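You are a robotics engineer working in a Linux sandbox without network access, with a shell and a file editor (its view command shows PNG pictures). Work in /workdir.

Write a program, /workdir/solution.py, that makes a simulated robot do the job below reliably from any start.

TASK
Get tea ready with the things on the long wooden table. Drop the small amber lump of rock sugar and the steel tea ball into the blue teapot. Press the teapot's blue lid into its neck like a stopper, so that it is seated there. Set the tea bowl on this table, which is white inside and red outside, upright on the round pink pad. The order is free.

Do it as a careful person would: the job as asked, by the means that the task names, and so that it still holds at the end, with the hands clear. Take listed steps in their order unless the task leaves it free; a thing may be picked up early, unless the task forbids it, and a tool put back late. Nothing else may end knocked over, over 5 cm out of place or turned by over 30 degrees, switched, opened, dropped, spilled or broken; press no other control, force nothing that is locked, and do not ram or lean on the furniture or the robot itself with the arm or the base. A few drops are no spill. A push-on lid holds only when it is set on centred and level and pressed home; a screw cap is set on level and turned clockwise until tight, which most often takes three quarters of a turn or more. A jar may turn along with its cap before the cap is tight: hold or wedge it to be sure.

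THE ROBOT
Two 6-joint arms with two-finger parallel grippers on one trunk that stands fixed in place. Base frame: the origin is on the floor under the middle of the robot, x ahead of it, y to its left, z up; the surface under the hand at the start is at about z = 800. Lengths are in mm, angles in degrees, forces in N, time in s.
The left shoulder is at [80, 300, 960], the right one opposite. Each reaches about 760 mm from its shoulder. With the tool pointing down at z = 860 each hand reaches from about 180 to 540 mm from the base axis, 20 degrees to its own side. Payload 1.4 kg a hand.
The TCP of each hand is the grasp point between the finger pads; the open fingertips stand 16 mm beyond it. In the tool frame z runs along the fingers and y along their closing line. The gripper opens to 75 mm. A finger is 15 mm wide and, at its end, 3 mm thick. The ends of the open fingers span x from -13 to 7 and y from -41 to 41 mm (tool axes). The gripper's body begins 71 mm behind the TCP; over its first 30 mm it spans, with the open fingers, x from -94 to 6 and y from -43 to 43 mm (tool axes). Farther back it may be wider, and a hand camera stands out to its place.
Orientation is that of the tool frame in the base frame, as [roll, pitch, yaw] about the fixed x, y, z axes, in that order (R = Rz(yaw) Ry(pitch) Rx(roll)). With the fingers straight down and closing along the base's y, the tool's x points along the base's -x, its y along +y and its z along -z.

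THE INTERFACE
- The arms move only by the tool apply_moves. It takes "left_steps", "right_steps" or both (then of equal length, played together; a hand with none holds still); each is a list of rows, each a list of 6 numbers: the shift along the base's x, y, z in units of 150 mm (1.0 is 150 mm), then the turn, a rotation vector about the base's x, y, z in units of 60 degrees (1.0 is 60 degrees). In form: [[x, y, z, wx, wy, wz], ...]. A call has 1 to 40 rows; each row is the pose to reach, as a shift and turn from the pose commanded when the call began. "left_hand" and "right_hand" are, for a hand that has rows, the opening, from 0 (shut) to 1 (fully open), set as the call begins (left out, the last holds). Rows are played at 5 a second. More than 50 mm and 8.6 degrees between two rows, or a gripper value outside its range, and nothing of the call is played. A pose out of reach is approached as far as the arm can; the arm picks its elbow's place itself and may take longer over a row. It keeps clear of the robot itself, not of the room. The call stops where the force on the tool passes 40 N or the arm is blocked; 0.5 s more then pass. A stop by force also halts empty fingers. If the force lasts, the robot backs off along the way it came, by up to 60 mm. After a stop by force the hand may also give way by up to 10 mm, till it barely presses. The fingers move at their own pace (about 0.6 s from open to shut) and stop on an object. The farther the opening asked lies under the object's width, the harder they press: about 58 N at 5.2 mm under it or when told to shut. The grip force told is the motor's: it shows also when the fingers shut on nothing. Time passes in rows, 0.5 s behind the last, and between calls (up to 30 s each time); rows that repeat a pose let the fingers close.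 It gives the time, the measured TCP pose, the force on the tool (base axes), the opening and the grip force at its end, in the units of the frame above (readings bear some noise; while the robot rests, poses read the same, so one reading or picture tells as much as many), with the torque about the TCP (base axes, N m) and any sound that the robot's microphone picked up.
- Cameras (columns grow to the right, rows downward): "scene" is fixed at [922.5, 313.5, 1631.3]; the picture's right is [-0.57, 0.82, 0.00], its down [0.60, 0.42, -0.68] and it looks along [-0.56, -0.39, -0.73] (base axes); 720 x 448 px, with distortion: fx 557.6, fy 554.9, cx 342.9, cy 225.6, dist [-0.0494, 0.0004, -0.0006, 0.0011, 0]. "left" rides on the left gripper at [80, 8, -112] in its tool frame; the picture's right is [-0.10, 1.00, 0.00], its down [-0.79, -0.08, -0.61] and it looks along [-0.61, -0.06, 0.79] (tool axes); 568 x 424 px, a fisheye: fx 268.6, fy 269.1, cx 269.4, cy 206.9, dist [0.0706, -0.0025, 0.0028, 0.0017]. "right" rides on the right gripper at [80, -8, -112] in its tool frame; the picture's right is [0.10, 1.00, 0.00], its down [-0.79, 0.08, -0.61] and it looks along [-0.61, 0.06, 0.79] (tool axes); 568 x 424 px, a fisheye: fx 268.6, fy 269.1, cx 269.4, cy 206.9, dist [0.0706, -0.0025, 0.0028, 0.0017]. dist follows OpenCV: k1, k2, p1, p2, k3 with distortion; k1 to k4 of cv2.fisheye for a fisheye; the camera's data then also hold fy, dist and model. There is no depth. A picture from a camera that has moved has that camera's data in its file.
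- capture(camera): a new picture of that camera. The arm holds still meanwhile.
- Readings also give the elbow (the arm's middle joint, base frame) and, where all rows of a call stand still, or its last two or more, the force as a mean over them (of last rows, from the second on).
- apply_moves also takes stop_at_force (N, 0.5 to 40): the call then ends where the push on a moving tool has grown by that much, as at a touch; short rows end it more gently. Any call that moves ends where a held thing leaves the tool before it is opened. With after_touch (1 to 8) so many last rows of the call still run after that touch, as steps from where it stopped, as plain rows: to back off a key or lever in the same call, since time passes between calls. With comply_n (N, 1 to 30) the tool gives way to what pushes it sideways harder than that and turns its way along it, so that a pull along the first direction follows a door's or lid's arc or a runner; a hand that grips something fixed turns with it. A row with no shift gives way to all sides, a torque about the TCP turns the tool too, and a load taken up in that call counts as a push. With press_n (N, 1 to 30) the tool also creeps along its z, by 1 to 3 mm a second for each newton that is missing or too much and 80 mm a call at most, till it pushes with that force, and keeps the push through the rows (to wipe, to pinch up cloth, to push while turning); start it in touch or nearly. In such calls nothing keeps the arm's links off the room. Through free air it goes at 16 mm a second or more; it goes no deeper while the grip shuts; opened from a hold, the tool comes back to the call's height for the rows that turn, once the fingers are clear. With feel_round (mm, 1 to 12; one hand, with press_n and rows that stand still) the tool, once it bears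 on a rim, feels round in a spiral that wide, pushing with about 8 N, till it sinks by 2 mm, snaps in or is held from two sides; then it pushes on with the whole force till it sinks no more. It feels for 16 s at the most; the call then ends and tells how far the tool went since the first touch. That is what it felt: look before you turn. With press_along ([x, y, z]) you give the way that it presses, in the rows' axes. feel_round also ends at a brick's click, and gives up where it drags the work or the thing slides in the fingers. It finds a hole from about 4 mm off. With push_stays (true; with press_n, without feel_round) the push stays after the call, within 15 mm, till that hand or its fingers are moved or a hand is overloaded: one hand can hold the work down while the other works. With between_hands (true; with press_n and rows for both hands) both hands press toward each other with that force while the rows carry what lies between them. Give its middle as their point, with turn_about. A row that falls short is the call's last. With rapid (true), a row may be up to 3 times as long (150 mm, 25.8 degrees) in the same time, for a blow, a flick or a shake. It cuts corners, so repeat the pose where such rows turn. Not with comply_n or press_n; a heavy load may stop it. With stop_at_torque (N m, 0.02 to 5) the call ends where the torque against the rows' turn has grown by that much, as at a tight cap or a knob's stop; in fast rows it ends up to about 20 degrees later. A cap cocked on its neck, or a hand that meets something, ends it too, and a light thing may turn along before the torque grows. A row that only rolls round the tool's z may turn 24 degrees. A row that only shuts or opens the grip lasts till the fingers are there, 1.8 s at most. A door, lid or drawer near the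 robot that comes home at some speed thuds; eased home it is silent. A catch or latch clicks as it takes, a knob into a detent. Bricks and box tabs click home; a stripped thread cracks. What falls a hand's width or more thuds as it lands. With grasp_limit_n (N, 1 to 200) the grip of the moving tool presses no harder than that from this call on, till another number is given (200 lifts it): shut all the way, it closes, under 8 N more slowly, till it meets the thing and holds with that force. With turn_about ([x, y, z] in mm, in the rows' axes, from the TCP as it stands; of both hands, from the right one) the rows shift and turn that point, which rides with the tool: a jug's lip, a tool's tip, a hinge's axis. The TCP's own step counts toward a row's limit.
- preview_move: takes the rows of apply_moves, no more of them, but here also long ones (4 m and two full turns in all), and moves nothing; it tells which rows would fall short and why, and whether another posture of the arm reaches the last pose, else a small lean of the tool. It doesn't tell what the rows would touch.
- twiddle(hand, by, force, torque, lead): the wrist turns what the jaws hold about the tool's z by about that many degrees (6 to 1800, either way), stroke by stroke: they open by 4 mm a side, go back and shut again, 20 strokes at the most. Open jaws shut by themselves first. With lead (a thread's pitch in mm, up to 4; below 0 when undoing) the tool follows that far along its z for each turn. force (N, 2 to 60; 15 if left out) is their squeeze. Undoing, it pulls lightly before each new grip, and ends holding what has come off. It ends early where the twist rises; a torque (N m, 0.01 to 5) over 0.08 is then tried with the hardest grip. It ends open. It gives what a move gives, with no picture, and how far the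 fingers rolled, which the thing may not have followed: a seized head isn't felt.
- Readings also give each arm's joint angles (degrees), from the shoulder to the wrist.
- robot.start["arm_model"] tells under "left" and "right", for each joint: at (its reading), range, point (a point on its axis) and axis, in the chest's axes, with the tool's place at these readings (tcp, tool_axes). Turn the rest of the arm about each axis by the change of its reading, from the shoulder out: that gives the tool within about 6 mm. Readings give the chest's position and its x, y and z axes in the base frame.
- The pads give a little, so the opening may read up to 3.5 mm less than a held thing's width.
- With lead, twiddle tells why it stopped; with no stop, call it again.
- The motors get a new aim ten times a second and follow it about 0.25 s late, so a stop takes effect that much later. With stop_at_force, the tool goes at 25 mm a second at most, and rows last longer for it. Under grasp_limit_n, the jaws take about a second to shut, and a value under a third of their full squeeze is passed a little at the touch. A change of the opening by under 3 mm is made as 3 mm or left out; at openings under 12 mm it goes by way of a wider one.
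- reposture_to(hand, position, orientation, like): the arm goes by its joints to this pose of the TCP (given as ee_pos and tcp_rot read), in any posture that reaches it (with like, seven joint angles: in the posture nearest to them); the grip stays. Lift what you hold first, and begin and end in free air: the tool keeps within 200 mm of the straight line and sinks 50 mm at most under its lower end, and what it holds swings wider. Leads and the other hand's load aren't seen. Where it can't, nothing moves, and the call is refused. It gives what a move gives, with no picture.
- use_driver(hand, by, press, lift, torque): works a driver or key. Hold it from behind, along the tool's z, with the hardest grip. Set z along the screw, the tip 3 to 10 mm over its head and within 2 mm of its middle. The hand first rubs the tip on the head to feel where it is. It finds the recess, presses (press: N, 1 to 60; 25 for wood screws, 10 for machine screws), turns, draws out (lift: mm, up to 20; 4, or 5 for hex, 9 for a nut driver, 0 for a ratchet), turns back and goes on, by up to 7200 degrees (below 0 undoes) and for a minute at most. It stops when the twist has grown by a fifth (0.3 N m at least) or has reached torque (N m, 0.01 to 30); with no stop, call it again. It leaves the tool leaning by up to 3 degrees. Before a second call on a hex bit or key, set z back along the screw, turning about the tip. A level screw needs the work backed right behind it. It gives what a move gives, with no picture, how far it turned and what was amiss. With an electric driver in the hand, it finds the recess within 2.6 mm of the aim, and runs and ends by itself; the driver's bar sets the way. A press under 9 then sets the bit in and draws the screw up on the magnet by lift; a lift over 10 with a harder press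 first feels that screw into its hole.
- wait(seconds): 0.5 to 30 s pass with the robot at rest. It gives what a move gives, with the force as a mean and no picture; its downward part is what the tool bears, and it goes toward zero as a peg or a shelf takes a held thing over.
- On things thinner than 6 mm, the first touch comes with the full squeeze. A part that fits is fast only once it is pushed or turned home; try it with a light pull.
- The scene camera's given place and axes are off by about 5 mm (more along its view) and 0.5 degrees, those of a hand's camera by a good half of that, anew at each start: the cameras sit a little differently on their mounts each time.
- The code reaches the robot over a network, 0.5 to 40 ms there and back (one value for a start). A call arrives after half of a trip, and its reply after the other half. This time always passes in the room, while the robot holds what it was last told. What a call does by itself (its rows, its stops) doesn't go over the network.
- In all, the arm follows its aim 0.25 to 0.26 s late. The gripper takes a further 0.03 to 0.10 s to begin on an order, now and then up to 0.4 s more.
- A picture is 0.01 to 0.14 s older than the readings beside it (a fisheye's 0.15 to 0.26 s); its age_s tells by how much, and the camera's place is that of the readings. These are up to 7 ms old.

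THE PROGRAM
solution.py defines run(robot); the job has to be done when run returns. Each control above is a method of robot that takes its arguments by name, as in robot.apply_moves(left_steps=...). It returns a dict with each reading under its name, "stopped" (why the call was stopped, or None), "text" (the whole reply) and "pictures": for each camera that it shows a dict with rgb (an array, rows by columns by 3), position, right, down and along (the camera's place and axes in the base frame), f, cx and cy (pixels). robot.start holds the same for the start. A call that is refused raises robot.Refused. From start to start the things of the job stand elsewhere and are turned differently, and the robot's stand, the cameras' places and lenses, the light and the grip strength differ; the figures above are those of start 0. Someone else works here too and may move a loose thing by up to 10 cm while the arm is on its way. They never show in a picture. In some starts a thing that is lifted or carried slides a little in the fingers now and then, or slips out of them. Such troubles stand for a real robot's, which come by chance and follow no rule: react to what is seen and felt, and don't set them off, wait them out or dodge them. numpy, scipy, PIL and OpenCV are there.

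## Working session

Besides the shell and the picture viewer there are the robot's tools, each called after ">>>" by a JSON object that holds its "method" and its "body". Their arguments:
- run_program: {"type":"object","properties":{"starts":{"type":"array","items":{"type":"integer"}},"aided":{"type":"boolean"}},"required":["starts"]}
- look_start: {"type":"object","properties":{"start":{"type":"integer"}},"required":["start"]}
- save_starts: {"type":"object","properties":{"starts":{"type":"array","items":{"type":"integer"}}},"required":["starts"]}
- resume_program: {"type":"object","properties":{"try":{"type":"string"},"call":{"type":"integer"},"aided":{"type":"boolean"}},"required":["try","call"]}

Start 0 reads:
time: 0.0
left_ee_pos: [397.9, 303.2, 886.1]
left_tcp_rot: [179.7, 0.3, -180.0]
left_ft_force: [-0.3, 0.8, -0.2]
left_torque: [-0.02, 0.04, 0.01]
left_finger_gap: 74.9
left_finger_force: 0.0
left_joint angles: [-0.3, 26.6, 0.0, 93.1, 60.0, 90.3, -0.3]
left_elbow: [197.9, 301.0, 1196.0]
right_ee_pos: [398.6, -303.0, 884.7]
right_tcp_rot: [-179.6, 0.4, 179.9]
right_ft_force: [-0.5, -0.4, -0.2]
right_torque: [-0.02, -0.02, 0.0]
right_finger_gap: 74.9
right_finger_force: 0.0
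right_joint angles: [-0.3, 26.7, 0.0, 93.3, 59.6, 90.4, -0.2]
right_elbow: [199.1, -301.0, 1196.1]
chest position: [0.1, 0.2, 959.9]
chest axes: [[1.0, 0.0, 0.0], [0.0, 1.0, 0.0], [0.0, 0.0, 1.0]]
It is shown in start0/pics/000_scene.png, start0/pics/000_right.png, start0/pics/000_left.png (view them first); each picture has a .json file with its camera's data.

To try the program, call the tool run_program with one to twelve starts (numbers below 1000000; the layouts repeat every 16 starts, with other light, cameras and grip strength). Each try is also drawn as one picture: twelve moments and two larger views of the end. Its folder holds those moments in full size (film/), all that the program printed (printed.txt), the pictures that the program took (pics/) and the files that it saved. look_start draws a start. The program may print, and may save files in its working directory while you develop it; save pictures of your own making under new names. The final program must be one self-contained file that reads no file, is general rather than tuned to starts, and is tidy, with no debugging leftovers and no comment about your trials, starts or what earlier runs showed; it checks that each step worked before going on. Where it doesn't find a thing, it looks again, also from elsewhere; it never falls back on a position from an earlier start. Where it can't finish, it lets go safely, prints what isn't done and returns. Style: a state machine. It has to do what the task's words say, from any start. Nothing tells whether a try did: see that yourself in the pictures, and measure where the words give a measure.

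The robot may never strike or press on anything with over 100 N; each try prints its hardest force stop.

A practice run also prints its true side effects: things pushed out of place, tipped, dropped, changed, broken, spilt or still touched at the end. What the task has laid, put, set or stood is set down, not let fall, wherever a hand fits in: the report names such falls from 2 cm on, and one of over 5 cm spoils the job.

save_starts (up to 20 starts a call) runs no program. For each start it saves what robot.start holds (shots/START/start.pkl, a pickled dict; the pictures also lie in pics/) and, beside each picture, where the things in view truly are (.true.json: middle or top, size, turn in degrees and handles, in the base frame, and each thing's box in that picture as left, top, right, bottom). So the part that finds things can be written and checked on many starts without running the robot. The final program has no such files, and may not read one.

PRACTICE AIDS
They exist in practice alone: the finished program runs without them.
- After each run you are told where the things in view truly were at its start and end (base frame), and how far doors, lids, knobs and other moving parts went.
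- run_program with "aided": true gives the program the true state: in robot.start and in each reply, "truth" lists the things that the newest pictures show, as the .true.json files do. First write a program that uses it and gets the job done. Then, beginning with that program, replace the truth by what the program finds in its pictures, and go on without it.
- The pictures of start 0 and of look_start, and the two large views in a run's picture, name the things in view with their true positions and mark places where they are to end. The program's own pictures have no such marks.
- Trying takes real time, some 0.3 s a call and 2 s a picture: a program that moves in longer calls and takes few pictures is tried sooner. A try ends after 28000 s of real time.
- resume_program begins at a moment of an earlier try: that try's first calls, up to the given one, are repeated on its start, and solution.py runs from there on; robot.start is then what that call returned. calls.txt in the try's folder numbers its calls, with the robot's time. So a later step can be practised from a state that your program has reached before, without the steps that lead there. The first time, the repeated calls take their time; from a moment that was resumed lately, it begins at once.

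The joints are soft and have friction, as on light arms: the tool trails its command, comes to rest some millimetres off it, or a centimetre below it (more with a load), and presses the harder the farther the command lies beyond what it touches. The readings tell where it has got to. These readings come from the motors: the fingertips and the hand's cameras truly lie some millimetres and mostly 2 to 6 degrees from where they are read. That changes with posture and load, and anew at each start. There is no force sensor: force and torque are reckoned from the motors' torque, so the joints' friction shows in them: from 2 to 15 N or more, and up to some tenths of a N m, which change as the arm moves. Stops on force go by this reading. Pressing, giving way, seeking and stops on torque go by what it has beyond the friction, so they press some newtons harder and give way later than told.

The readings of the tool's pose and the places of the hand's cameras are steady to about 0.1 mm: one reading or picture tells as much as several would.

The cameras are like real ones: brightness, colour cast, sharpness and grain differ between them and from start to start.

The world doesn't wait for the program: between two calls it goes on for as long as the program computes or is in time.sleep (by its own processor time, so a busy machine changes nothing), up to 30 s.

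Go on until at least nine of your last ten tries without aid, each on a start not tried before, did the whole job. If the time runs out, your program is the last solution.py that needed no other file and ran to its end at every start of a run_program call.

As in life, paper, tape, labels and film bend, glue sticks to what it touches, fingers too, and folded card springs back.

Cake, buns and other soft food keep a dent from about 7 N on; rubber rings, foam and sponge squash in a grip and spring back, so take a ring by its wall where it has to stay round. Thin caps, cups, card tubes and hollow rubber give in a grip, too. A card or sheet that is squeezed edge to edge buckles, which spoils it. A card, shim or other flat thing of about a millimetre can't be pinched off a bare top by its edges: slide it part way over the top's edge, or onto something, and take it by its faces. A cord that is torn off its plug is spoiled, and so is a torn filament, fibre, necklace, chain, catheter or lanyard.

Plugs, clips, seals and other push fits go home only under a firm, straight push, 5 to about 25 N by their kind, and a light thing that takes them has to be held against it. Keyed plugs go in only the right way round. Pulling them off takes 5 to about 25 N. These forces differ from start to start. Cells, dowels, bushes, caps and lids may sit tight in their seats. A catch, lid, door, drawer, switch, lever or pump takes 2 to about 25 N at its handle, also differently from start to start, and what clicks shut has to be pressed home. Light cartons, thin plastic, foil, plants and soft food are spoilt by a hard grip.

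```bash
cd /workdir; ls -laR . | head -50; cat start0/pics/*.json; nproc; free -g; python3 -V; python3 -c "import cv2, scipy, numpy; print(cv2.__version__, scipy.__version__, numpy.__version__)"; pip list 2>/dev/null
```

```text
.:
total 16
drwxr-xr-x  4 agent agent 4096 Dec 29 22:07 .
drwxr-xr-x 22 root  root  4096 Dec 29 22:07 ..
drwxr-xr-x  2 agent agent 4096 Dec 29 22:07 pics
drwxr-xr-x  3 agent agent 4096 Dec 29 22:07 start0

./pics:
total 8
drwxr-xr-x 2 agent agent 4096 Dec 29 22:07 .
drwxr-xr-x 4 agent agent 4096 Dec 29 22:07 ..

./start0:
total 12
drwxr-xr-x 3 agent agent 4096 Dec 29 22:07 .
drwxr-xr-x 4 agent agent 4096 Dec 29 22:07 ..
drwxr-xr-x 2 agent agent 4096 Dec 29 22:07 pics

./start0/pics:
total 1288
drwxr-xr-x 2 agent agent   4096 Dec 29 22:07 .
drwxr-xr-x 3 agent agent   4096 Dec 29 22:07 ..
-rw-r--r-- 1 agent agent    270 Jan  1  1970 000_left.json
-rw-r--r-- 1 agent agent 389384 Jan  1  1970 000_left.png
-rw-r--r-- 1 agent agent    270 Jan  1  1970 000_right.json
-rw-r--r-- 1 agent agent 372241 Jan  1  1970 000_right.png
-rw-r--r-- 1 agent agent    274 Jan  1  1970 000_scene.json
-rw-r--r-- 1 agent agent 532301 Jan  1  1970 000_scene.png
{"position": [317.9, 309.8, 997.5], "right": [0.0961, 0.9954, 0.0068], "down": [0.7841, -0.08, 0.6155], "along": [0.6131, -0.0538, -0.7881], "f": 268.6, "cx": 269.4, "cy": 206.9, "fy": 269.1, "dist": [0.0706, -0.0025, 0.0028, 0.0017], "model": "fisheye", "age_s": 0.213}{"position": [317.9, -309.6, 996.1], "right": [-0.098, 0.9951, -0.007], "down": [0.7826, 0.0814, 0.6172], "along": [0.6148, 0.0551, -0.7867], "f": 268.6, "cx": 269.4, "cy": 206.9, "fy": 269.1, "dist": [0.0706, -0.0025, 0.0028, 0.0017], "model": "fisheye", "age_s": 0.25}{"position": [922.5, 313.5, 1631.3], "right": [-0.5725, 0.8199, 0.0], "down": [0.6016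, 0.4201, -0.6795], "along": [-0.5571, -0.389, -0.7337], "f": 557.6, "cx": 342.9, "cy": 225.6, "fy": 554.9, "dist": [-0.0494, 0.0004, -0.0006, 0.0011, 0], "model": "radial", "age_s": 0.078}2
               total        used        free      shared  buff/cache   available
Mem:               3           0           3           0           0           3
Swap:              0           0           0
Python 3.13.15
4.12.0 1.16.1 2.3.5
```

View /workdir/start0/pics/000_scene.png

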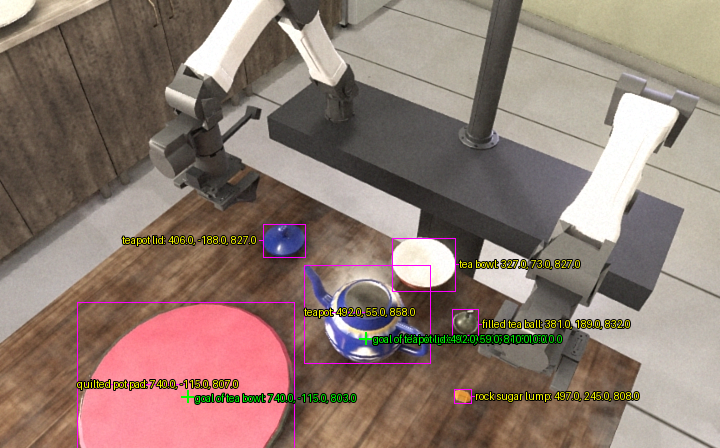

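View /workdir/start0/pics/000_left.png

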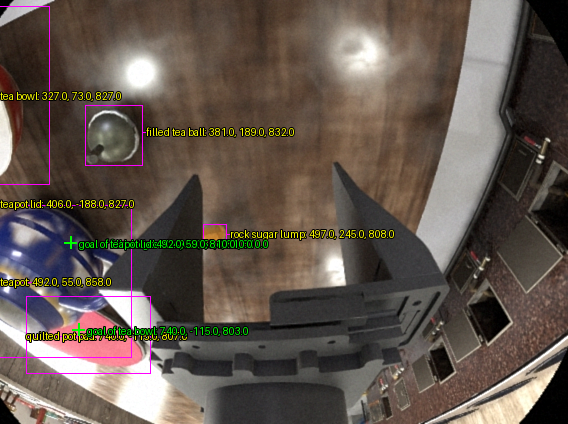

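View /workdir/start0/pics/000_right.png

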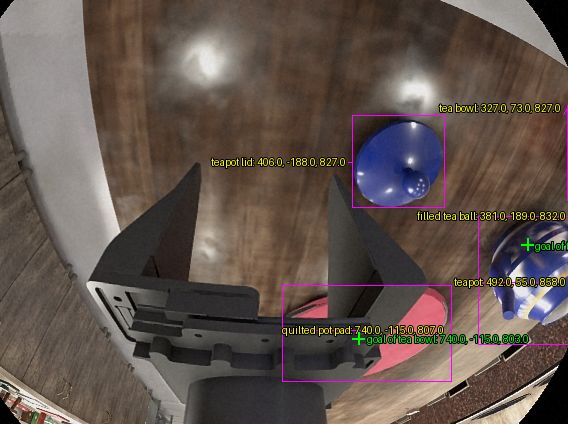

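>>> {"method": "save_starts", "body": {"starts": [0,1,2,3,4,5,6,7,8,9,10,11,12,13,14,15]}}

```text
shots/0: start.pkl, pics/000_scene.true.json, pics/000_right.true.json, pics/000_left.true.json
shots/1: start.pkl, pics/000_scene.true.json, pics/000_right.true.json, pics/000_left.true.json
shots/2: start.pkl, pics/000_scene.true.json, pics/000_right.true.json, pics/000_left.true.json
shots/3: start.pkl, pics/000_scene.true.json, pics/000_right.true.json, pics/000_left.true.json
shots/4: start.pkl, pics/000_scene.true.json, pics/000_right.true.json, pics/000_left.true.json
shots/5: start.pkl, pics/000_scene.true.json, pics/000_right.true.json, pics/000_left.true.json
shots/6: start.pkl, pics/000_scene.true.json, pics/000_right.true.json, pics/000_left.true.json
shots/7: start.pkl, pics/000_scene.true.json, pics/000_right.true.json, pics/000_left.true.json
shots/8: start.pkl, pics/000_scene.true.json, pics/000_right.true.json, pics/000_left.true.json
shots/9: start.pkl, pics/000_scene.true.json, pics/000_right.true.json, pics/000_left.true.json
shots/10: start.pkl, pics/000_scene.true.json, pics/000_right.true.json, pics/000_left.true.json
shots/11: start.pkl, pics/000_scene.true.json, pics/000_right.true.json, pics/000_left.true.json
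shots/12: start.pkl, pics/000_scene.true.json, pics/000_right.true.json, pics/000_left.true.json
shots/13: start.pkl, pics/000_scene.true.json, pics/000_right.true.json, pics/000_left.true.json
shots/14: start.pkl, pics/000_scene.true.json, pics/000_right.true.json, pics/000_left.true.json
shots/15: start.pkl, pics/000_scene.true.json, pics/000_right.true.json, pics/000_left.true.json
```

```bash
cd /workdir; ls shots/0/pics; cat shots/0/pics/000_scene.true.json; python3 -c "
import pickle
d=pickle.load(open('shots/0/start.pkl','rb'))
for k,v in d.items():
    if k=='pictures':
        for c,p in v.items(): print(c,{a:(b.shape if a=='rgb' else b) for a,b in p.items()})
    else: print(k,repr(v))
"
python3 -c "
import cv2,numpy as np
for k in range(4):
    ims=[cv2.imread(f'shots/{i}/pics/000_scene.png') for i in range(4*k,4*k+4)]
    print([i.shape for i in ims])
    ims=[cv2.resize(i,(720,448)) for i in ims]
    cv2.imwrite(f'pics/m{k}.png',np.vstack([np.hstack(ims[:2]),np.hstack(ims[2:])]))
"
```

```text
000_left.json
000_left.png
000_left.true.json
000_right.json
000_right.png
000_right.true.json
000_scene.json
000_scene.png
000_scene.true.json
{"time_s": 0.0, "things": [{"name": "rock sugar lump", "centre": [497.0, 245.0, 808.0], "size": [26.0, 19.0, 16.0], "yaw": -77.0, "tilt": 0, "foot_top_z": [800.0, 816.0], "box": [454, 389, 471, 403]}, {"name": "teapot", "centre": [492.0, 55.0, 858.0], "size": [239.0, 131.0, 116.0], "yaw": -89.0, "tilt": 0, "foot_top_z": [800.0, 916.0], "box": [304, 265, 430, 363]}, {"name": "filled tea ball", "centre": [381.0, 189.0, 832.0], "size": [40.0, 40.0, 64.0], "yaw": 103.0, "tilt": 0, "foot_top_z": [800.0, 864.0], "box": [452, 309, 478, 335]}, {"name": "teapot lid", "centre": [406.0, -188.0, 827.0], "size": [82.0, 82.0, 54.0], "yaw":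 71.0, "tilt": 0, "foot_top_z": [800.0, 854.0], "box": [263, 224, 305, 257]}, {"name": "tea bowl", "centre": [327.0, 73.0, 827.0], "size": [114.0, 108.0, 53.0], "yaw": 141.0, "tilt": 0, "foot_top_z": [800.0, 853.0], "box": [392, 238, 455, 291]}, {"name": "quilted pot pad", "centre": [740.0, -115.0, 807.0], "corners": [[572.0, -93.0, 808.0], [697.0, -276.0, 808.0], [908.0, -137.0, 808.0], [783.0, 46.0, 808.0]], "top_z": 816.0, "box": [77, 302, 294, 466]}]}stopped None
text 'time: 0.0\nleft_ee_pos: [397.9, 303.2, 886.1]\nleft_tcp_rot: [179.7, 0.3, -180.0]\nleft_ft_force: [-0.3, 0.8, -0.2]\nleft_torque: [-0.02, 0.04, 0.01]\nleft_finger_gap: 74.9\nleft_finger_force: 0.0\nleft_joint angles: [-0.3, 26.6, 0.0, 93.1, 60.0, 90.3, -0.3]\nleft_elbow: [197.9, 301.0, 1196.0]\nright_ee_pos: [398.6, -303.0, 884.7]\nright_tcp_rot: [-179.6, 0.4, 179.9]\nright_ft_force: [-0.5, -0.4, -0.2]\nright_torque: [-0.02, -0.02, 0.0]\nright_finger_gap: 74.9\nright_finger_force: 0.0\nright_joint angles: [-0.3, 26.7, 0.0, 93.3, 59.6, 90.4, -0.2]\nright_elbow: [199.1, -301.0, 1196.1]\nchest position: [0.1, 0.2, 959.9]\nchest axes: [[1.0, 0.0, 0.0], [0.0, 1.0, 0.0], [0.0, 0.0, 1.0]]'
time 0.0
left_ee_pos [397.9, 303.2, 886.1]
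left_tcp_rot [179.7, 0.3, -180.0]
left_ft_force [-0.3, 0.8, -0.2]
left_torque [-0.02, 0.04, 0.01]
left_finger_gap 74.9
left_finger_force 0.0
left_joint angles [-0.3, 26.6, 0.0, 93.1, 60.0, 90.3, -0.3]
left_elbow [197.9, 301.0, 1196.0]
right_ee_pos [398.6, -303.0, 884.7]
right_tcp_rot [-179.6, 0.4, 179.9]
right_ft_force [-0.5, -0.4, -0.2]
right_torque [-0.02, -0.02, 0.0]
right_finger_gap 74.9
right_finger_force 0.0
right_joint angles [-0.3, 26.7, 0.0, 93.3, 59.6, 90.4, -0.2]
right_elbow [199.1, -301.0, 1196.1]
chest position [0.1, 0.2, 959.9]
chest axes [[1.0, 0.0, 0.0], [0.0, 1.0, 0.0], [0.0, 0.0, 1.0]]
scene {'position': array([ 922.5,  313.5, 1631.3]), 'right': array([-0.5725,  0.8199,  0.    ]), 'down': array([ 0.6016,  0.4201, -0.6795]), 'along': array([-0.5571, -0.389 , -0.7337]), 'f': 557.6, 'cx': 342.9, 'cy': 225.6, 'fy': 554.9, 'dist': array([-0.0494,  0.0004, -0.0006,  0.0011,  0.    ]), 'model': 'radial', 'age_s': 0.078, 'rgb': (448, 720, 3)}
right {'position': array([ 317.9, -309.6,  996.1]), 'right': array([-0.098 ,  0.9951, -0.007 ]), 'down': array([0.7826, 0.0814, 0.6172]), 'along': array([ 0.6148,  0.0551, -0.7867]), 'f': 268.6, 'cx': 269.4, 'cy': 206.9, 'fy': 269.1, 'dist': array([ 0.0706, -0.0025,  0.0028,  0.0017]), 'model': 'fisheye', 'age_s': 0.25, 'rgb': (424, 568, 3)}
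left {'position': array([317.9, 309.8, 997.5]), 'right': array([0.0961, 0.9954, 0.0068]), 'down': array([ 0.7841, -0.08  ,  0.6155]), 'along': array([ 0.6131, -0.0538, -0.7881]), 'f': 268.6, 'cx': 269.4, 'cy': 206.9, 'fy': 269.1, 'dist': array([ 0.0706, -0.0025,  0.0028,  0.0017]), 'model': 'fisheye', 'age_s': 0.213, 'rgb': (424, 568, 3)}
arm_model {'left': {'at': [-0.3, 26.62, 0.0, 93.11, 60.0, 90.34, -0.32], 'range': [[-148.0, 173.0], [-88.0, 118.0], [0.0, 0.0], [2.0, 175.0], [-88.0, 88.0], [2.0, 178.0], [-118.0, 118.0]], 'point': [[60.0, 300.0, -40.9], [80.0, 300.1, 0.0], [80.0, 300.1, 0.0], [198.3, 300.7, 236.0], [440.8, 302.0, 166.6], [480.7, 302.2, 92.8], [441.3, 302.2, 57.3]], 'axis': [[0.0, 0.0, -1.0], [-0.0053, 1.0, 0.0], [0.0, 0.0, 0.0], [-0.0053, 1.0, 0.0], [-0.0053, 1.0, 0.0], [1.0, 0.0053, 0.0048], [-0.0048, -0.0059, 1.0]], 'slides': [False, False, False, False, False, False, False], 'tcp': [398.0, 303.0, -73.9], 'tool_axes': [[-1.0, 0.0003, -0.0048], [0.0003, 1.0, 0.0059], [0.0048, 0.0059, -1.0]]}, 'right': {'at': [-0.3, 26.73, 0.0, 93.29, 59.58, 90.38, -0.23], 'range': [[-148.0, 173.0], [-88.0, 118.0], [0.0, 0.0], [2.0, 175.0], [-88.0, 88.0], [2.0, 178.0], [-118.0, 118.0]], 'point': [[60.0, -300.0, -40.9], [80.0, -300.1, 0.0], [80.0, -300.1, 0.0], [198.7, -300.7, 235.8], [440.9, -302.0, 165.2], [480.9, -302.2, 91.5], [441.7, -302.2, 55.9]], 'axis': [[0.0, 0.0, 1.0], [0.0052, 1.0, 0.0], [0.0, 0.0, 0.0], [0.0052, 1.0, 0.0], [0.0052, 1.0, 0.0], [-1.0, 0.0052, -0.0071], [0.007, -0.0066, -1.0]], 'slides': [False, False, False, False, False, False, False], 'tcp': [398.6, -303.0, -75.4], 'tool_axes': [[-1.0, 0.0012, -0.007], [0.0013, 1.0, -0.0066], [0.007, -0.0066, -1.0]]}}
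[(448, 720, 3), (448, 720, 3), (448, 720, 3), (448, 720, 3)]
[(448, 720, 3), (448, 720, 3), (448, 720, 3), (448, 720, 3)]
[(448, 720, 3), (448, 720, 3), (448, 720, 3), (448, 720, 3)]
[(448, 720, 3), (448, 720, 3), (448, 720, 3), (448, 720, 3)]
```

View /workdir/pics/m0.png

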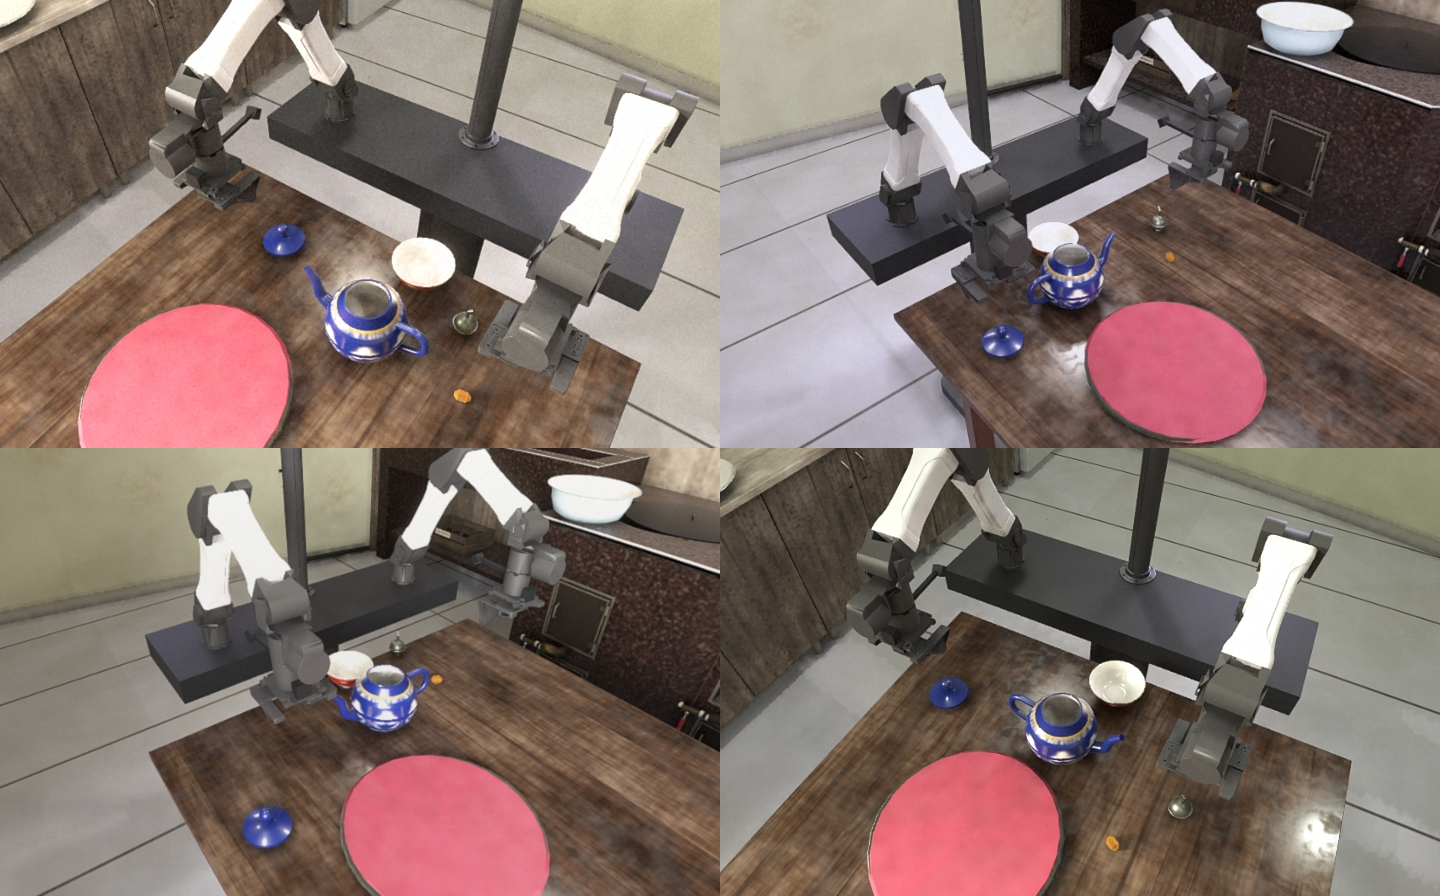

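View /workdir/pics/m1.png

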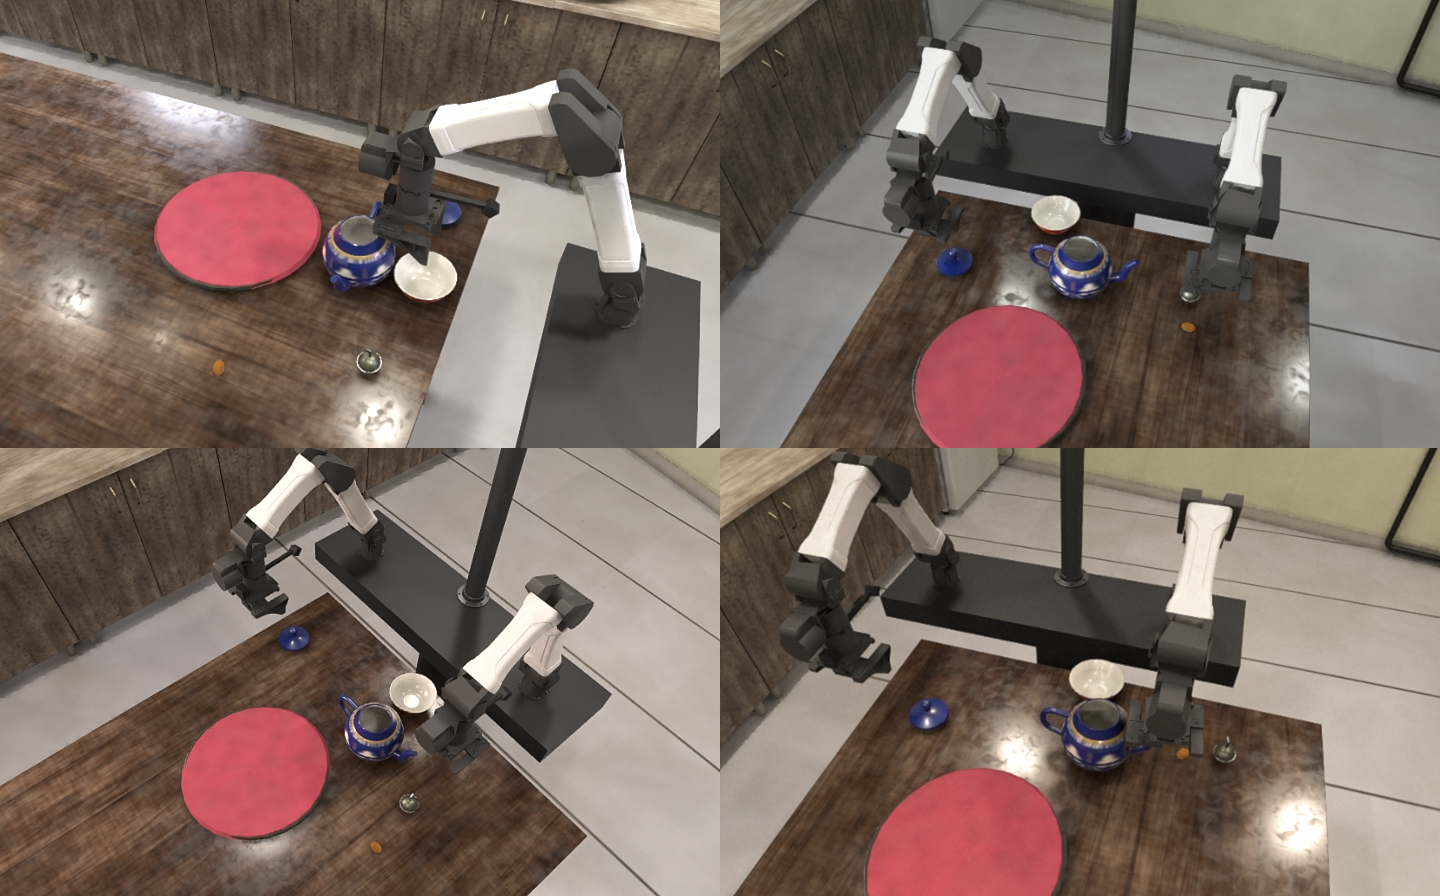

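View /workdir/pics/m2.png

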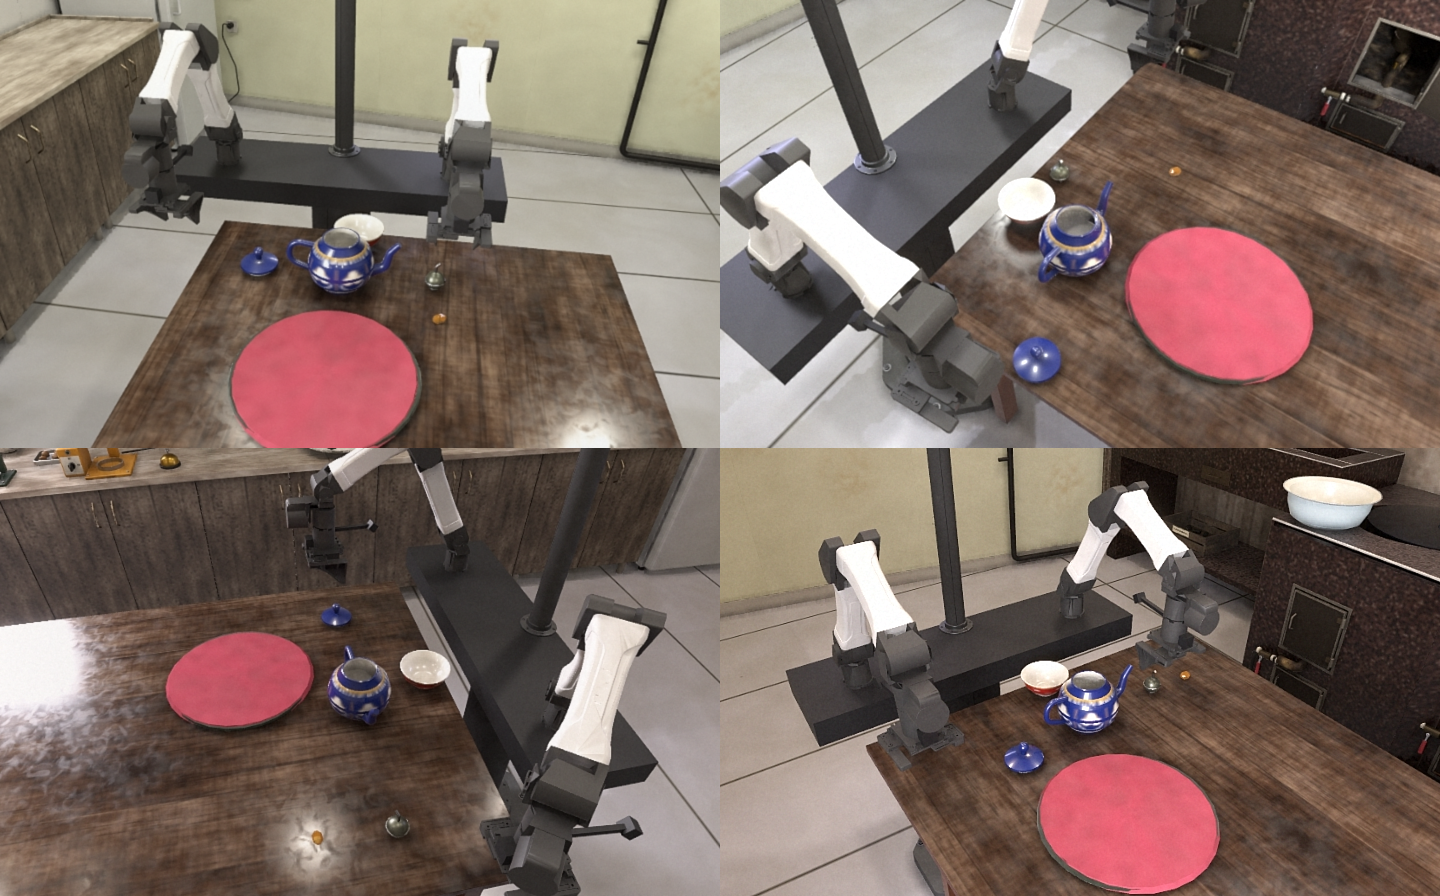

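View /workdir/pics/m3.png

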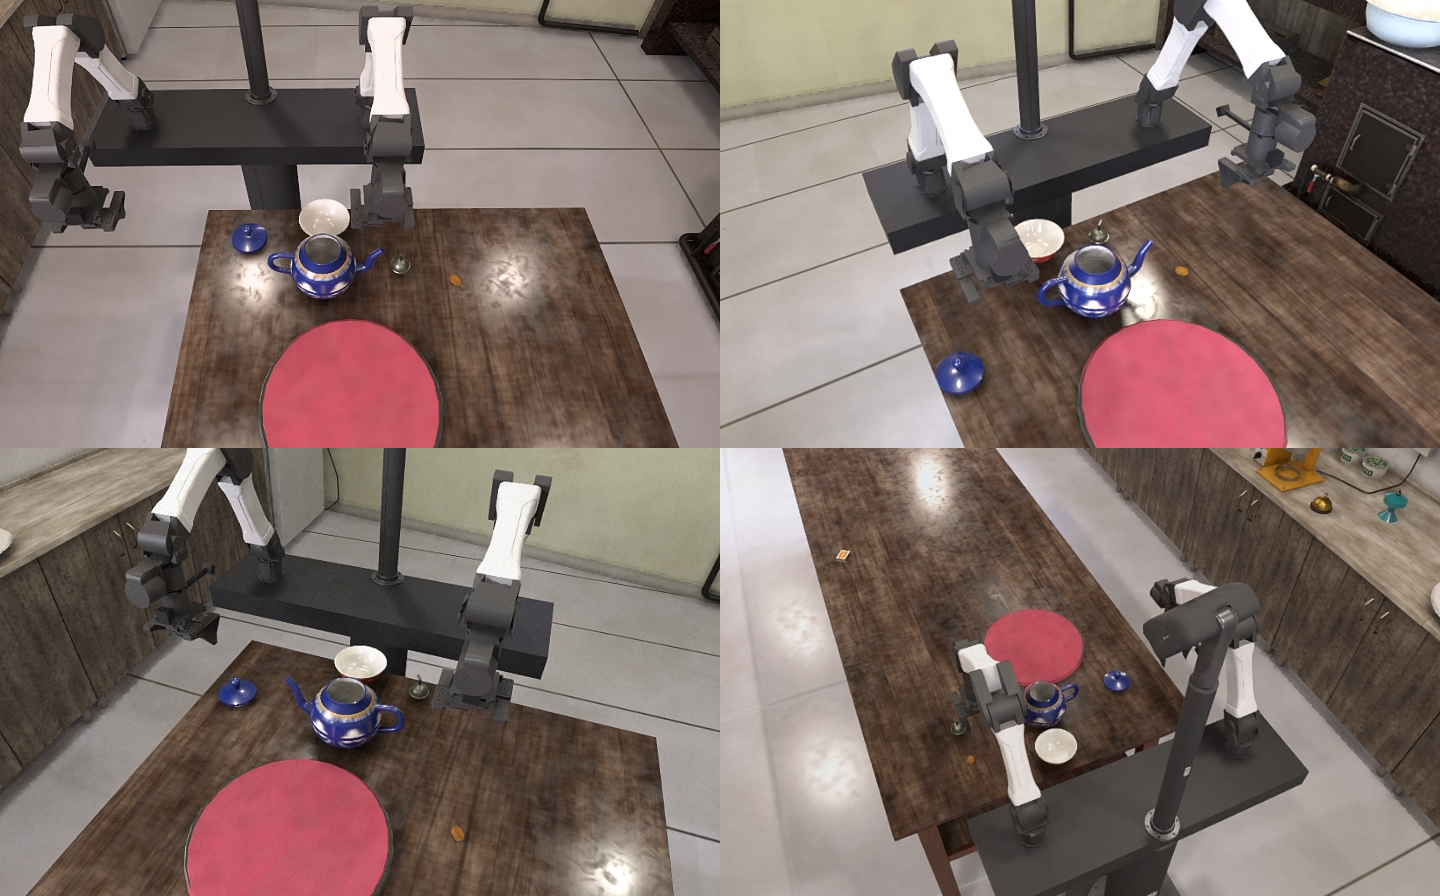

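```bash
cd /workdir; python3 -c "
import json,pickle
for i in range(16):
    d=pickle.load(open(f'shots/{i}/start.pkl','rb'))
    print('==',i,d['left_ee_pos'],d['right_ee_pos'],d['chest position'],d['pictures']['scene']['position'],d['pictures']['scene']['along'],d['pictures']['scene']['f'])
    seen={}
    for c in ['scene','left','right']:
        for t in json.load(open(f'shots/{i}/pics/000_{c}.true.json'))['things']:
            seen.setdefault(t['name'],t)
    for n,t in sorted(seen.items()):
        print('  ',n,t['centre'],t.get('size'),t.get('yaw'),t.get('tilt'),t.get('foot_top_z'),t.get('corners',''),t.get('top_z',''))
"
```

```text
== 0 [397.9, 303.2, 886.1] [398.6, -303.0, 884.7] [0.1, 0.2, 959.9] [ 922.5  313.5 1631.3] [-0.5571 -0.389  -0.7337] 557.6
   filled tea ball [381.0, 189.0, 832.0] [40.0, 40.0, 64.0] 103.0 0 [800.0, 864.0]  
   quilted pot pad [740.0, -115.0, 807.0] None None None None [[572.0, -93.0, 808.0], [697.0, -276.0, 808.0], [908.0, -137.0, 808.0], [783.0, 46.0, 808.0]] 816.0
   rock sugar lump [497.0, 245.0, 808.0] [26.0, 19.0, 16.0] -77.0 0 [800.0, 816.0]  
   tea bowl [327.0, 73.0, 827.0] [114.0, 108.0, 53.0] 141.0 0 [800.0, 853.0]  
   teapot [492.0, 55.0, 858.0] [239.0, 131.0, 116.0] -89.0 0 [800.0, 916.0]  
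   teapot lid [406.0, -188.0, 827.0] [82.0, 82.0, 54.0] 71.0 0 [800.0, 854.0]  
== 1 [397.6, 302.2, 885.8] [397.0, -301.5, 884.5] [-0.1, -0.1, 960.2] [1166.3 -754.  1683.7] [-0.6107  0.5233 -0.5943] 598.6
   filled tea ball [427.0, 188.0, 832.0] [40.0, 40.0, 64.0] 170.0 0 [800.0, 864.0]  
   quilted pot pad [740.0, -115.0, 807.0] None None None None [[572.0, -93.0, 808.0], [697.0, -276.0, 808.0], [908.0, -137.0, 808.0], [783.0, 46.0, 808.0]] 816.0
   rock sugar lump [526.0, 119.0, 808.0] [26.0, 19.0, 16.0] -22.0 0 [800.0, 816.0]  
   tea bowl [337.0, -71.0, 827.0] [114.0, 108.0, 53.0] -90.0 0 [800.0, 853.0]  
   teapot [470.0, -130.0, 858.0] [239.0, 131.0, 116.0] 90.0 0 [800.0, 916.0]  
   teapot lid [489.0, -327.0, 827.0] [82.0, 82.0, 54.0] 50.0 0 [800.0, 854.0]  
== 2 [397.4, 299.7, 885.4] [396.9, -302.8, 884.4] [0.0, 0.2, 959.9] [1035.8 -637.1 1473.9] [-0.6556  0.482  -0.5813] 483.1
   filled tea ball [292.0, 78.0, 832.0] [40.0, 40.0, 64.0] 172.0 0 [800.0, 864.0]  
   quilted pot pad [740.0, -215.0, 807.0] None None None None [[572.0, -193.0, 808.0], [697.0, -376.0, 808.0], [908.0, -237.0, 808.0], [783.0, -54.0, 808.0]] 816.0
   rock sugar lump [438.0, 73.0, 808.0] [26.0, 19.0, 16.0] 68.0 0 [800.0, 816.0]  
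   tea bowl [318.0, -95.0, 827.0] [114.0, 108.0, 53.0] 86.0 0 [800.0, 853.0]  
   teapot [466.0, -118.0, 858.0] [239.0, 131.0, 116.0] -96.0 0 [800.0, 916.0]  
   teapot lid [571.0, -446.0, 827.0] [82.0, 82.0, 54.0] -96.0 0 [800.0, 854.0]  
== 3 [397.8, 299.6, 884.8] [397.0, -297.7, 884.4] [0.1, -0.1, 960.0] [ 907.8  269.7 1640. ] [-0.5683 -0.2967 -0.7674] 497.6
   filled tea ball [477.0, 294.0, 832.0] [40.0, 40.0, 64.0] -102.0 0 [800.0, 864.0]  
   quilted pot pad [690.0, -15.0, 807.0] None None None None [[522.0, 7.0, 808.0], [647.0, -176.0, 808.0], [858.0, -37.0, 808.0], [733.0, 146.0, 808.0]] 816.0
   rock sugar lump [587.0, 213.0, 808.0] [26.0, 19.0, 16.0] 61.0 0 [800.0, 816.0]  
   tea bowl [290.0, 90.0, 827.0] [114.0, 108.0, 53.0] 90.0 0 [800.0, 853.0]  
   teapot [446.0, 46.0, 858.0] [239.0, 131.0, 116.0] 89.0 0 [800.0, 916.0]  
   teapot lid [451.0, -220.0, 827.0] [82.0, 82.0, 54.0] -122.0 0 [800.0, 854.0]  
== 4 [397.9, 302.9, 886.2] [397.6, -302.4, 884.5] [-0.2, 0.0, 960.2] [ 266.6  420.7 1712.2] [ 0.2562 -0.6191 -0.7423] 598.6
   filled tea ball [424.0, -67.0, 832.0] [40.0, 40.0, 64.0] 21.0 0 [800.0, 864.0]  
   quilted pot pad [790.0, -265.0, 807.0] None None None None [[622.0, -243.0, 808.0], [747.0, -426.0, 808.0], [958.0, -287.0, 808.0], [833.0, -104.0, 808.0]] 816.0
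   rock sugar lump [656.0, 36.0, 808.0] [26.0, 19.0, 16.0] 118.0 0 [800.0, 816.0]  
   tea bowl [390.0, -258.0, 827.0] [114.0, 108.0, 53.0] 90.0 0 [800.0, 853.0]  
   teapot [520.0, -254.0, 858.0] [239.0, 131.0, 116.0] 90.0 0 [800.0, 916.0]  
   teapot lid [416.0, -463.0, 827.0] [82.0, 82.0, 54.0] -119.0 0 [800.0, 854.0]  
== 5 [397.8, 300.7, 885.2] [399.6, -300.9, 885.1] [0.2, 0.0, 959.9] [1221.8  209.4 1844.9] [-0.6715 -0.1813 -0.7184] 598.6
   filled tea ball [399.0, 262.0, 832.0] [40.0, 40.0, 64.0] 36.0 0 [800.0, 864.0]  
   quilted pot pad [690.0, -65.0, 807.0] None None None None [[522.0, -43.0, 808.0], [647.0, -226.0, 808.0], [858.0, -87.0, 808.0], [733.0, 96.0, 808.0]] 816.0
   rock sugar lump [477.0, 270.0, 808.0] [26.0, 19.0, 16.0] -93.0 0 [800.0, 816.0]  
   tea bowl [269.0, -73.0, 827.0] [114.0, 108.0, 53.0] 171.0 0 [800.0, 853.0]  
   teapot [420.0, 29.0, 858.0] [239.0, 131.0, 116.0] 90.0 0 [800.0, 916.0]  
   teapot lid [445.0, -259.0, 827.0] [82.0, 82.0, 54.0] 44.0 0 [800.0, 854.0]  
== 6 [308.3, 300.0, 885.6] [397.7, -299.1, 884.5] [0.2, -0.0, 959.9] [ 886.2  589.7 2007.7] [-0.357  -0.4351 -0.8266] 569.8
   filled tea ball [478.0, 320.0, 832.0] [40.0, 40.0, 64.0] -176.0 0 [800.0, 864.0]  
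   quilted pot pad [690.0, 35.0, 807.0] None None None None [[522.0, 57.0, 808.0], [647.0, -126.0, 808.0], [858.0, 13.0, 808.0], [733.0, 196.0, 808.0]] 816.0
   rock sugar lump [595.0, 346.0, 808.0] [26.0, 19.0, 16.0] -85.0 0 [800.0, 816.0]  
   tea bowl [290.0, 125.0, 827.0] [114.0, 108.0, 53.0] 90.0 0 [800.0, 853.0]  
   teapot [435.0, 153.0, 858.0] [239.0, 131.0, 116.0] 96.0 0 [800.0, 916.0]  
   teapot lid [400.0, -214.0, 827.0] [82.0, 82.0, 54.0] 36.0 0 [800.0, 854.0]  
== 7 [396.6, 301.5, 884.8] [398.2, -300.3, 884.6] [-0.2, -0.0, 959.8] [ 999.   306.  1626.4] [-0.6602 -0.2056 -0.7224] 510.0
   filled tea ball [367.0, 425.0, 832.0] [40.0, 40.0, 64.0] -147.0 0 [800.0, 864.0]  
   quilted pot pad [690.0, 35.0, 807.0] None None None None [[522.0, 57.0, 808.0], [647.0, -126.0, 808.0], [858.0, 13.0, 808.0], [733.0, 196.0, 808.0]] 816.0
   rock sugar lump [382.0, 350.0, 808.0] [26.0, 19.0, 16.0] 149.0 0 [800.0, 816.0]  
   tea bowl [276.0, 150.0, 827.0] [114.0, 108.0, 53.0] 2.0 0 [800.0, 853.0]  
   teapot [420.0, 193.0, 858.0] [239.0, 131.0, 116.0] 90.0 0 [800.0, 916.0]  
   teapot lid [437.0, -163.0, 827.0] [82.0, 82.0, 54.0] 58.0 0 [800.0, 854.0]  
== 8 [397.7, 301.4, 885.0] [395.6, -301.1, 884.5] [0.0, 0.0, 960.1] [1462.5  216.8 1601.9] [-0.8339 -0.121  -0.5385] 598.6
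   filled tea ball [453.0, 267.0, 832.0] [40.0, 40.0, 64.0] 100.0 0 [800.0, 864.0]  
   quilted pot pad [740.0, 85.0, 807.0] None None None None [[572.0, 107.0, 808.0], [697.0, -76.0, 808.0], [908.0, 63.0, 808.0], [783.0, 246.0, 808.0]] 816.0
   rock sugar lump [559.0, 279.0, 808.0] [26.0, 19.0, 16.0] -59.0 0 [800.0, 816.0]  
   tea bowl [328.0, 91.0, 827.0] [114.0, 108.0, 53.0] 100.0 0 [800.0, 853.0]  
   teapot [470.0, 75.0, 858.0] [239.0, 131.0, 116.0] 90.0 0 [800.0, 916.0]  
   teapot lid [446.0, -112.0, 827.0] [82.0, 82.0, 54.0] 163.0 0 [800.0, 854.0]  
== 9 [260.8, 588.2, 893.8] [398.2, -297.9, 884.7] [-0.1, -0.0, 959.9] [ 747.5 -457.7 1682.8] [-0.3519  0.5128 -0.7831] 548.9
   filled tea ball [276.0, 220.0, 832.0] [40.0, 40.0, 64.0] -25.0 0 [800.0, 864.0]  
   quilted pot pad [690.0, 135.0, 807.0] None None None None [[522.0, 157.0, 808.0], [647.0, -26.0, 808.0], [858.0, 113.0, 808.0], [733.0, 296.0, 808.0]] 816.0
   rock sugar lump [476.0, 378.0, 808.0] [26.0, 19.0, 16.0] 57.0 0 [800.0, 816.0]  
   tea bowl [280.0, 99.0, 827.0] [114.0, 108.0, 53.0] 89.0 0 [800.0, 853.0]  
   teapot [420.0, 69.0, 858.0] [239.0, 131.0, 116.0] 90.0 0 [800.0, 916.0]  
   teapot lid [490.0, -155.0, 827.0] [82.0, 82.0, 54.0] 136.0 0 [800.0, 854.0]  
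== 10 [249.7, 596.8, 886.3] [396.7, -299.0, 884.1] [-0.0, -0.1, 960.1] [ 612.   863.  1631.6] [-0.1464 -0.7119 -0.6869] 503.4
   filled tea ball [435.0, 441.0, 832.0] [40.0, 40.0, 64.0] -58.0 0 [800.0, 864.0]  
   quilted pot pad [690.0, -15.0, 807.0] None None None None [[522.0, 7.0, 808.0], [647.0, -176.0, 808.0], [858.0, -37.0, 808.0], [733.0, 146.0, 808.0]] 816.0
   rock sugar lump [577.0, 429.0, 808.0] [26.0, 19.0, 16.0] -85.0 0 [800.0, 816.0]  
   tea bowl [272.0, 82.0, 827.0] [114.0, 108.0, 53.0] -1.0 0 [800.0, 853.0]  
   teapot [436.0, 133.0, 858.0] [239.0, 131.0, 116.0] 93.0 0 [800.0, 916.0]  
   teapot lid [427.0, -192.0, 827.0] [82.0, 82.0, 54.0] -131.0 0 [800.0, 854.0]  
== 11 [398.7, 300.6, 884.3] [396.3, -297.8, 884.3] [-0.0, -0.1, 960.0] [1266.1 -558.6 1649.5] [-0.6842  0.4739 -0.5544] 598.6
   filled tea ball [407.0, 293.0, 832.0] [40.0, 40.0, 64.0] -11.0 0 [800.0, 864.0]  
   quilted pot pad [690.0, -15.0, 807.0] None None None None [[522.0, 7.0, 808.0], [647.0, -176.0, 808.0], [858.0, -37.0, 808.0], [733.0, 146.0, 808.0]] 816.0
   rock sugar lump [411.0, 401.0, 808.0] [26.0, 19.0, 16.0] 82.0 0 [800.0, 816.0]  
   tea bowl [267.0, 78.0, 827.0] [114.0, 108.0, 53.0] 80.0 0 [800.0, 853.0]  
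   teapot [420.0, 95.0, 858.0] [239.0, 131.0, 116.0] 90.0 0 [800.0, 916.0]  
   teapot lid [455.0, -95.0, 827.0] [82.0, 82.0, 54.0] 0.0 0 [800.0, 854.0]  
== 12 [396.8, 300.1, 885.5] [397.3, -299.3, 884.5] [-0.1, -0.1, 959.9] [1066.7  216.1 1692.3] [-0.6084  0.0104 -0.7936] 483.0
   filled tea ball [496.0, 347.0, 832.0] [40.0, 40.0, 64.0] -109.0 0 [800.0, 864.0]  
   quilted pot pad [790.0, 235.0, 807.0] None None None None [[622.0, 257.0, 808.0], [747.0, 74.0, 808.0], [958.0, 213.0, 808.0], [833.0, 396.0, 808.0]] 816.0
   rock sugar lump [529.0, 464.0, 808.0] [26.0, 19.0, 16.0] 42.0 0 [800.0, 816.0]  
   tea bowl [390.0, 183.0, 827.0] [114.0, 108.0, 53.0] 90.0 0 [800.0, 853.0]  
   teapot [520.0, 187.0, 858.0] [239.0, 131.0, 116.0] 90.0 0 [800.0, 916.0]  
   teapot lid [415.0, 12.0, 827.0] [82.0, 82.0, 54.0] 178.0 0 [800.0, 854.0]  
== 13 [394.2, 299.8, 889.6] [397.6, -299.6, 884.2] [0.1, 0.2, 960.1] [1027.7 -480.6 1589.5] [-0.6462  0.3544 -0.6759] 519.4
   filled tea ball [350.0, -33.0, 832.0] [40.0, 40.0, 64.0] 117.0 0 [800.0, 864.0]  
   quilted pot pad [740.0, -115.0, 807.0] None None None None [[572.0, -93.0, 808.0], [697.0, -276.0, 808.0], [908.0, -137.0, 808.0], [783.0, 46.0, 808.0]] 816.0
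   rock sugar lump [508.0, 69.0, 808.0] [26.0, 19.0, 16.0] -145.0 0 [800.0, 816.0]  
   tea bowl [318.0, -164.0, 827.0] [114.0, 108.0, 53.0] -78.0 0 [800.0, 853.0]  
   teapot [482.0, -121.0, 858.0] [239.0, 131.0, 116.0] 87.0 0 [800.0, 916.0]  
   teapot lid [517.0, -410.0, 827.0] [82.0, 82.0, 54.0] 29.0 0 [800.0, 854.0]  
== 14 [398.1, 303.0, 885.8] [394.2, -301.2, 884.6] [-0.1, -0.1, 960.0] [1108.5  328.  1526.6] [-0.7191 -0.2837 -0.6343] 494.7
   filled tea ball [330.0, 190.0, 832.0] [40.0, 40.0, 64.0] -114.0 0 [800.0, 864.0]  
   quilted pot pad [740.0, 85.0, 807.0] None None None None [[572.0, 107.0, 808.0], [697.0, -76.0, 808.0], [908.0, 63.0, 808.0], [783.0, 246.0, 808.0]] 816.0
   rock sugar lump [631.0, 336.0, 808.0] [26.0, 19.0, 16.0] -141.0 0 [800.0, 816.0]  
   tea bowl [315.0, 53.0, 827.0] [114.0, 108.0, 53.0] -3.0 0 [800.0, 853.0]  
   teapot [481.0, 79.0, 858.0] [239.0, 131.0, 116.0] -88.0 0 [800.0, 916.0]  
   teapot lid [465.0, -172.0, 827.0] [82.0, 82.0, 54.0] -143.0 0 [800.0, 854.0]  
== 15 [398.4, 300.8, 885.0] [396.5, -302.6, 884.2] [-0.0, 0.0, 960.0] [-558.   509.4 2209. ] [ 0.595  -0.2754 -0.7551] 598.6
   filled tea ball [465.0, 361.0, 832.0] [40.0, 40.0, 64.0] 49.0 0 [800.0, 864.0]  
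   quilted pot pad [690.0, 35.0, 807.0] None None None None [[522.0, 57.0, 808.0], [647.0, -126.0, 808.0], [858.0, 13.0, 808.0], [733.0, 196.0, 808.0]] 816.0
   rock sugar lump [358.0, 361.0, 808.0] [26.0, 19.0, 16.0] -19.0 0 [800.0, 816.0]  
   tea bowl [278.0, 140.0, 827.0] [114.0, 108.0, 53.0] 179.0 0 [800.0, 853.0]  
   teapot [420.0, 122.0, 858.0] [239.0, 131.0, 116.0] 90.0 0 [800.0, 916.0]  
   teapot lid [442.0, -137.0, 827.0] [82.0, 82.0, 54.0] -80.0 0 [800.0, 854.0]  
```

```bash
cd /workdir; cat > crop.py <<'E'
import cv2,json,numpy as np,sys
def crops(name,cams,out,n=16,S=200,minsize=0):
    L=[]
    for i in range(16):
        for c in cams:
            im=cv2.imread(f'shots/{i}/pics/000_{c}.png')
            for t in json.load(open(f'shots/{i}/pics/000_{c}.true.json'))['things']:
                if t['name']==name:
                    l,tp,r,b=t['box']
                    if l<0 or tp<0 or r>im.shape[1] or b>im.shape[0]: continue
                    m=max(r-l,b-tp)*0.65+3; cx=(l+r)/2; cy=(tp+b)/2
                    s=S/(2*m)
                    M=np.array([[s,0,S/2-s*cx],[0,s,S/2-s*cy]])
                    o=cv2.warpAffine(im,M,(S,S),flags=cv2.INTER_CUBIC)
                    cv2.putText(o,f'{i}{c[0]}',(2,12),0,0.4,(0,255,0))
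                    L.append((m,o))
    L.sort(key=lambda a:-a[0]); L=[o for m,o in L[:n]]
    while len(L)<n: L.append(np.zeros((S,S,3),np.uint8))
    return np.hstack(L)
rows=[crops(n,['left','right'],None,6,240) for n in ['teapot lid','filled tea ball','rock sugar lump']]+[crops(n,['scene'],None,6,240) for n in ['teapot','tea bowl']]
cv2.imwrite('pics/c.png',np.vstack(rows))
E
python3 crop.py
```

```text
Traceback (most recent call last):
  File "/workdir/crop.py", line 20, in <module>
    rows=[crops(n,['left','right'],None,6,240) for n in ['teapot lid','filled tea ball','rock sugar lump']]+[crops(n,['scene'],None,6,240) for n in ['teapot','tea bowl']]
          ~~~~~^^^^^^^^^^^^^^^^^^^^^^^^^^^^^^^
  File "/workdir/crop.py", line 9, in crops
    l,tp,r,b=t['box']
             ~^^^^^^^
KeyError: 'box'
```

View /workdir/pics/c.png

```text
The path /workdir/pics/c.png does not exist. Please provide a valid path.
```

```bash
cd /workdir; sed -i "s/if t\['name'\]==name:/if t['name']==name and 'box' in t:/" crop.py; python3 crop.py; python3 -c "
import json,glob,collections
c=collections.Counter()
for f in glob.glob('shots/*/pics/*.true.json'):
    for t in json.load(open(f))['things']: c[t['name'],tuple(t.keys())]+=1
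for k,v in c.items(): print(k,v)
"
```

```text
('rock sugar lump', ('name', 'centre', 'size', 'yaw', 'tilt', 'foot_top_z', 'box')) 33
('teapot', ('name', 'centre', 'size', 'yaw', 'tilt', 'foot_top_z', 'box')) 48
('filled tea ball', ('name', 'centre', 'size', 'yaw', 'tilt', 'foot_top_z', 'box')) 36
('teapot lid', ('name', 'centre', 'size', 'yaw', 'tilt', 'foot_top_z', 'box')) 40
('tea bowl', ('name', 'centre', 'size', 'yaw', 'tilt', 'foot_top_z', 'box')) 39
('quilted pot pad', ('name', 'centre', 'corners', 'top_z', 'box')) 47
('rock sugar lump', ('name', 'centre', 'size', 'yaw', 'tilt', 'foot_top_z')) 15
('filled tea ball', ('name', 'centre', 'size', 'yaw', 'tilt', 'foot_top_z')) 12
('tea bowl', ('name', 'centre', 'size', 'yaw', 'tilt', 'foot_top_z')) 9
('teapot lid', ('name', 'centre', 'size', 'yaw', 'tilt', 'foot_top_z')) 8
('quilted pot pad', ('name', 'centre', 'corners', 'top_z')) 1
```

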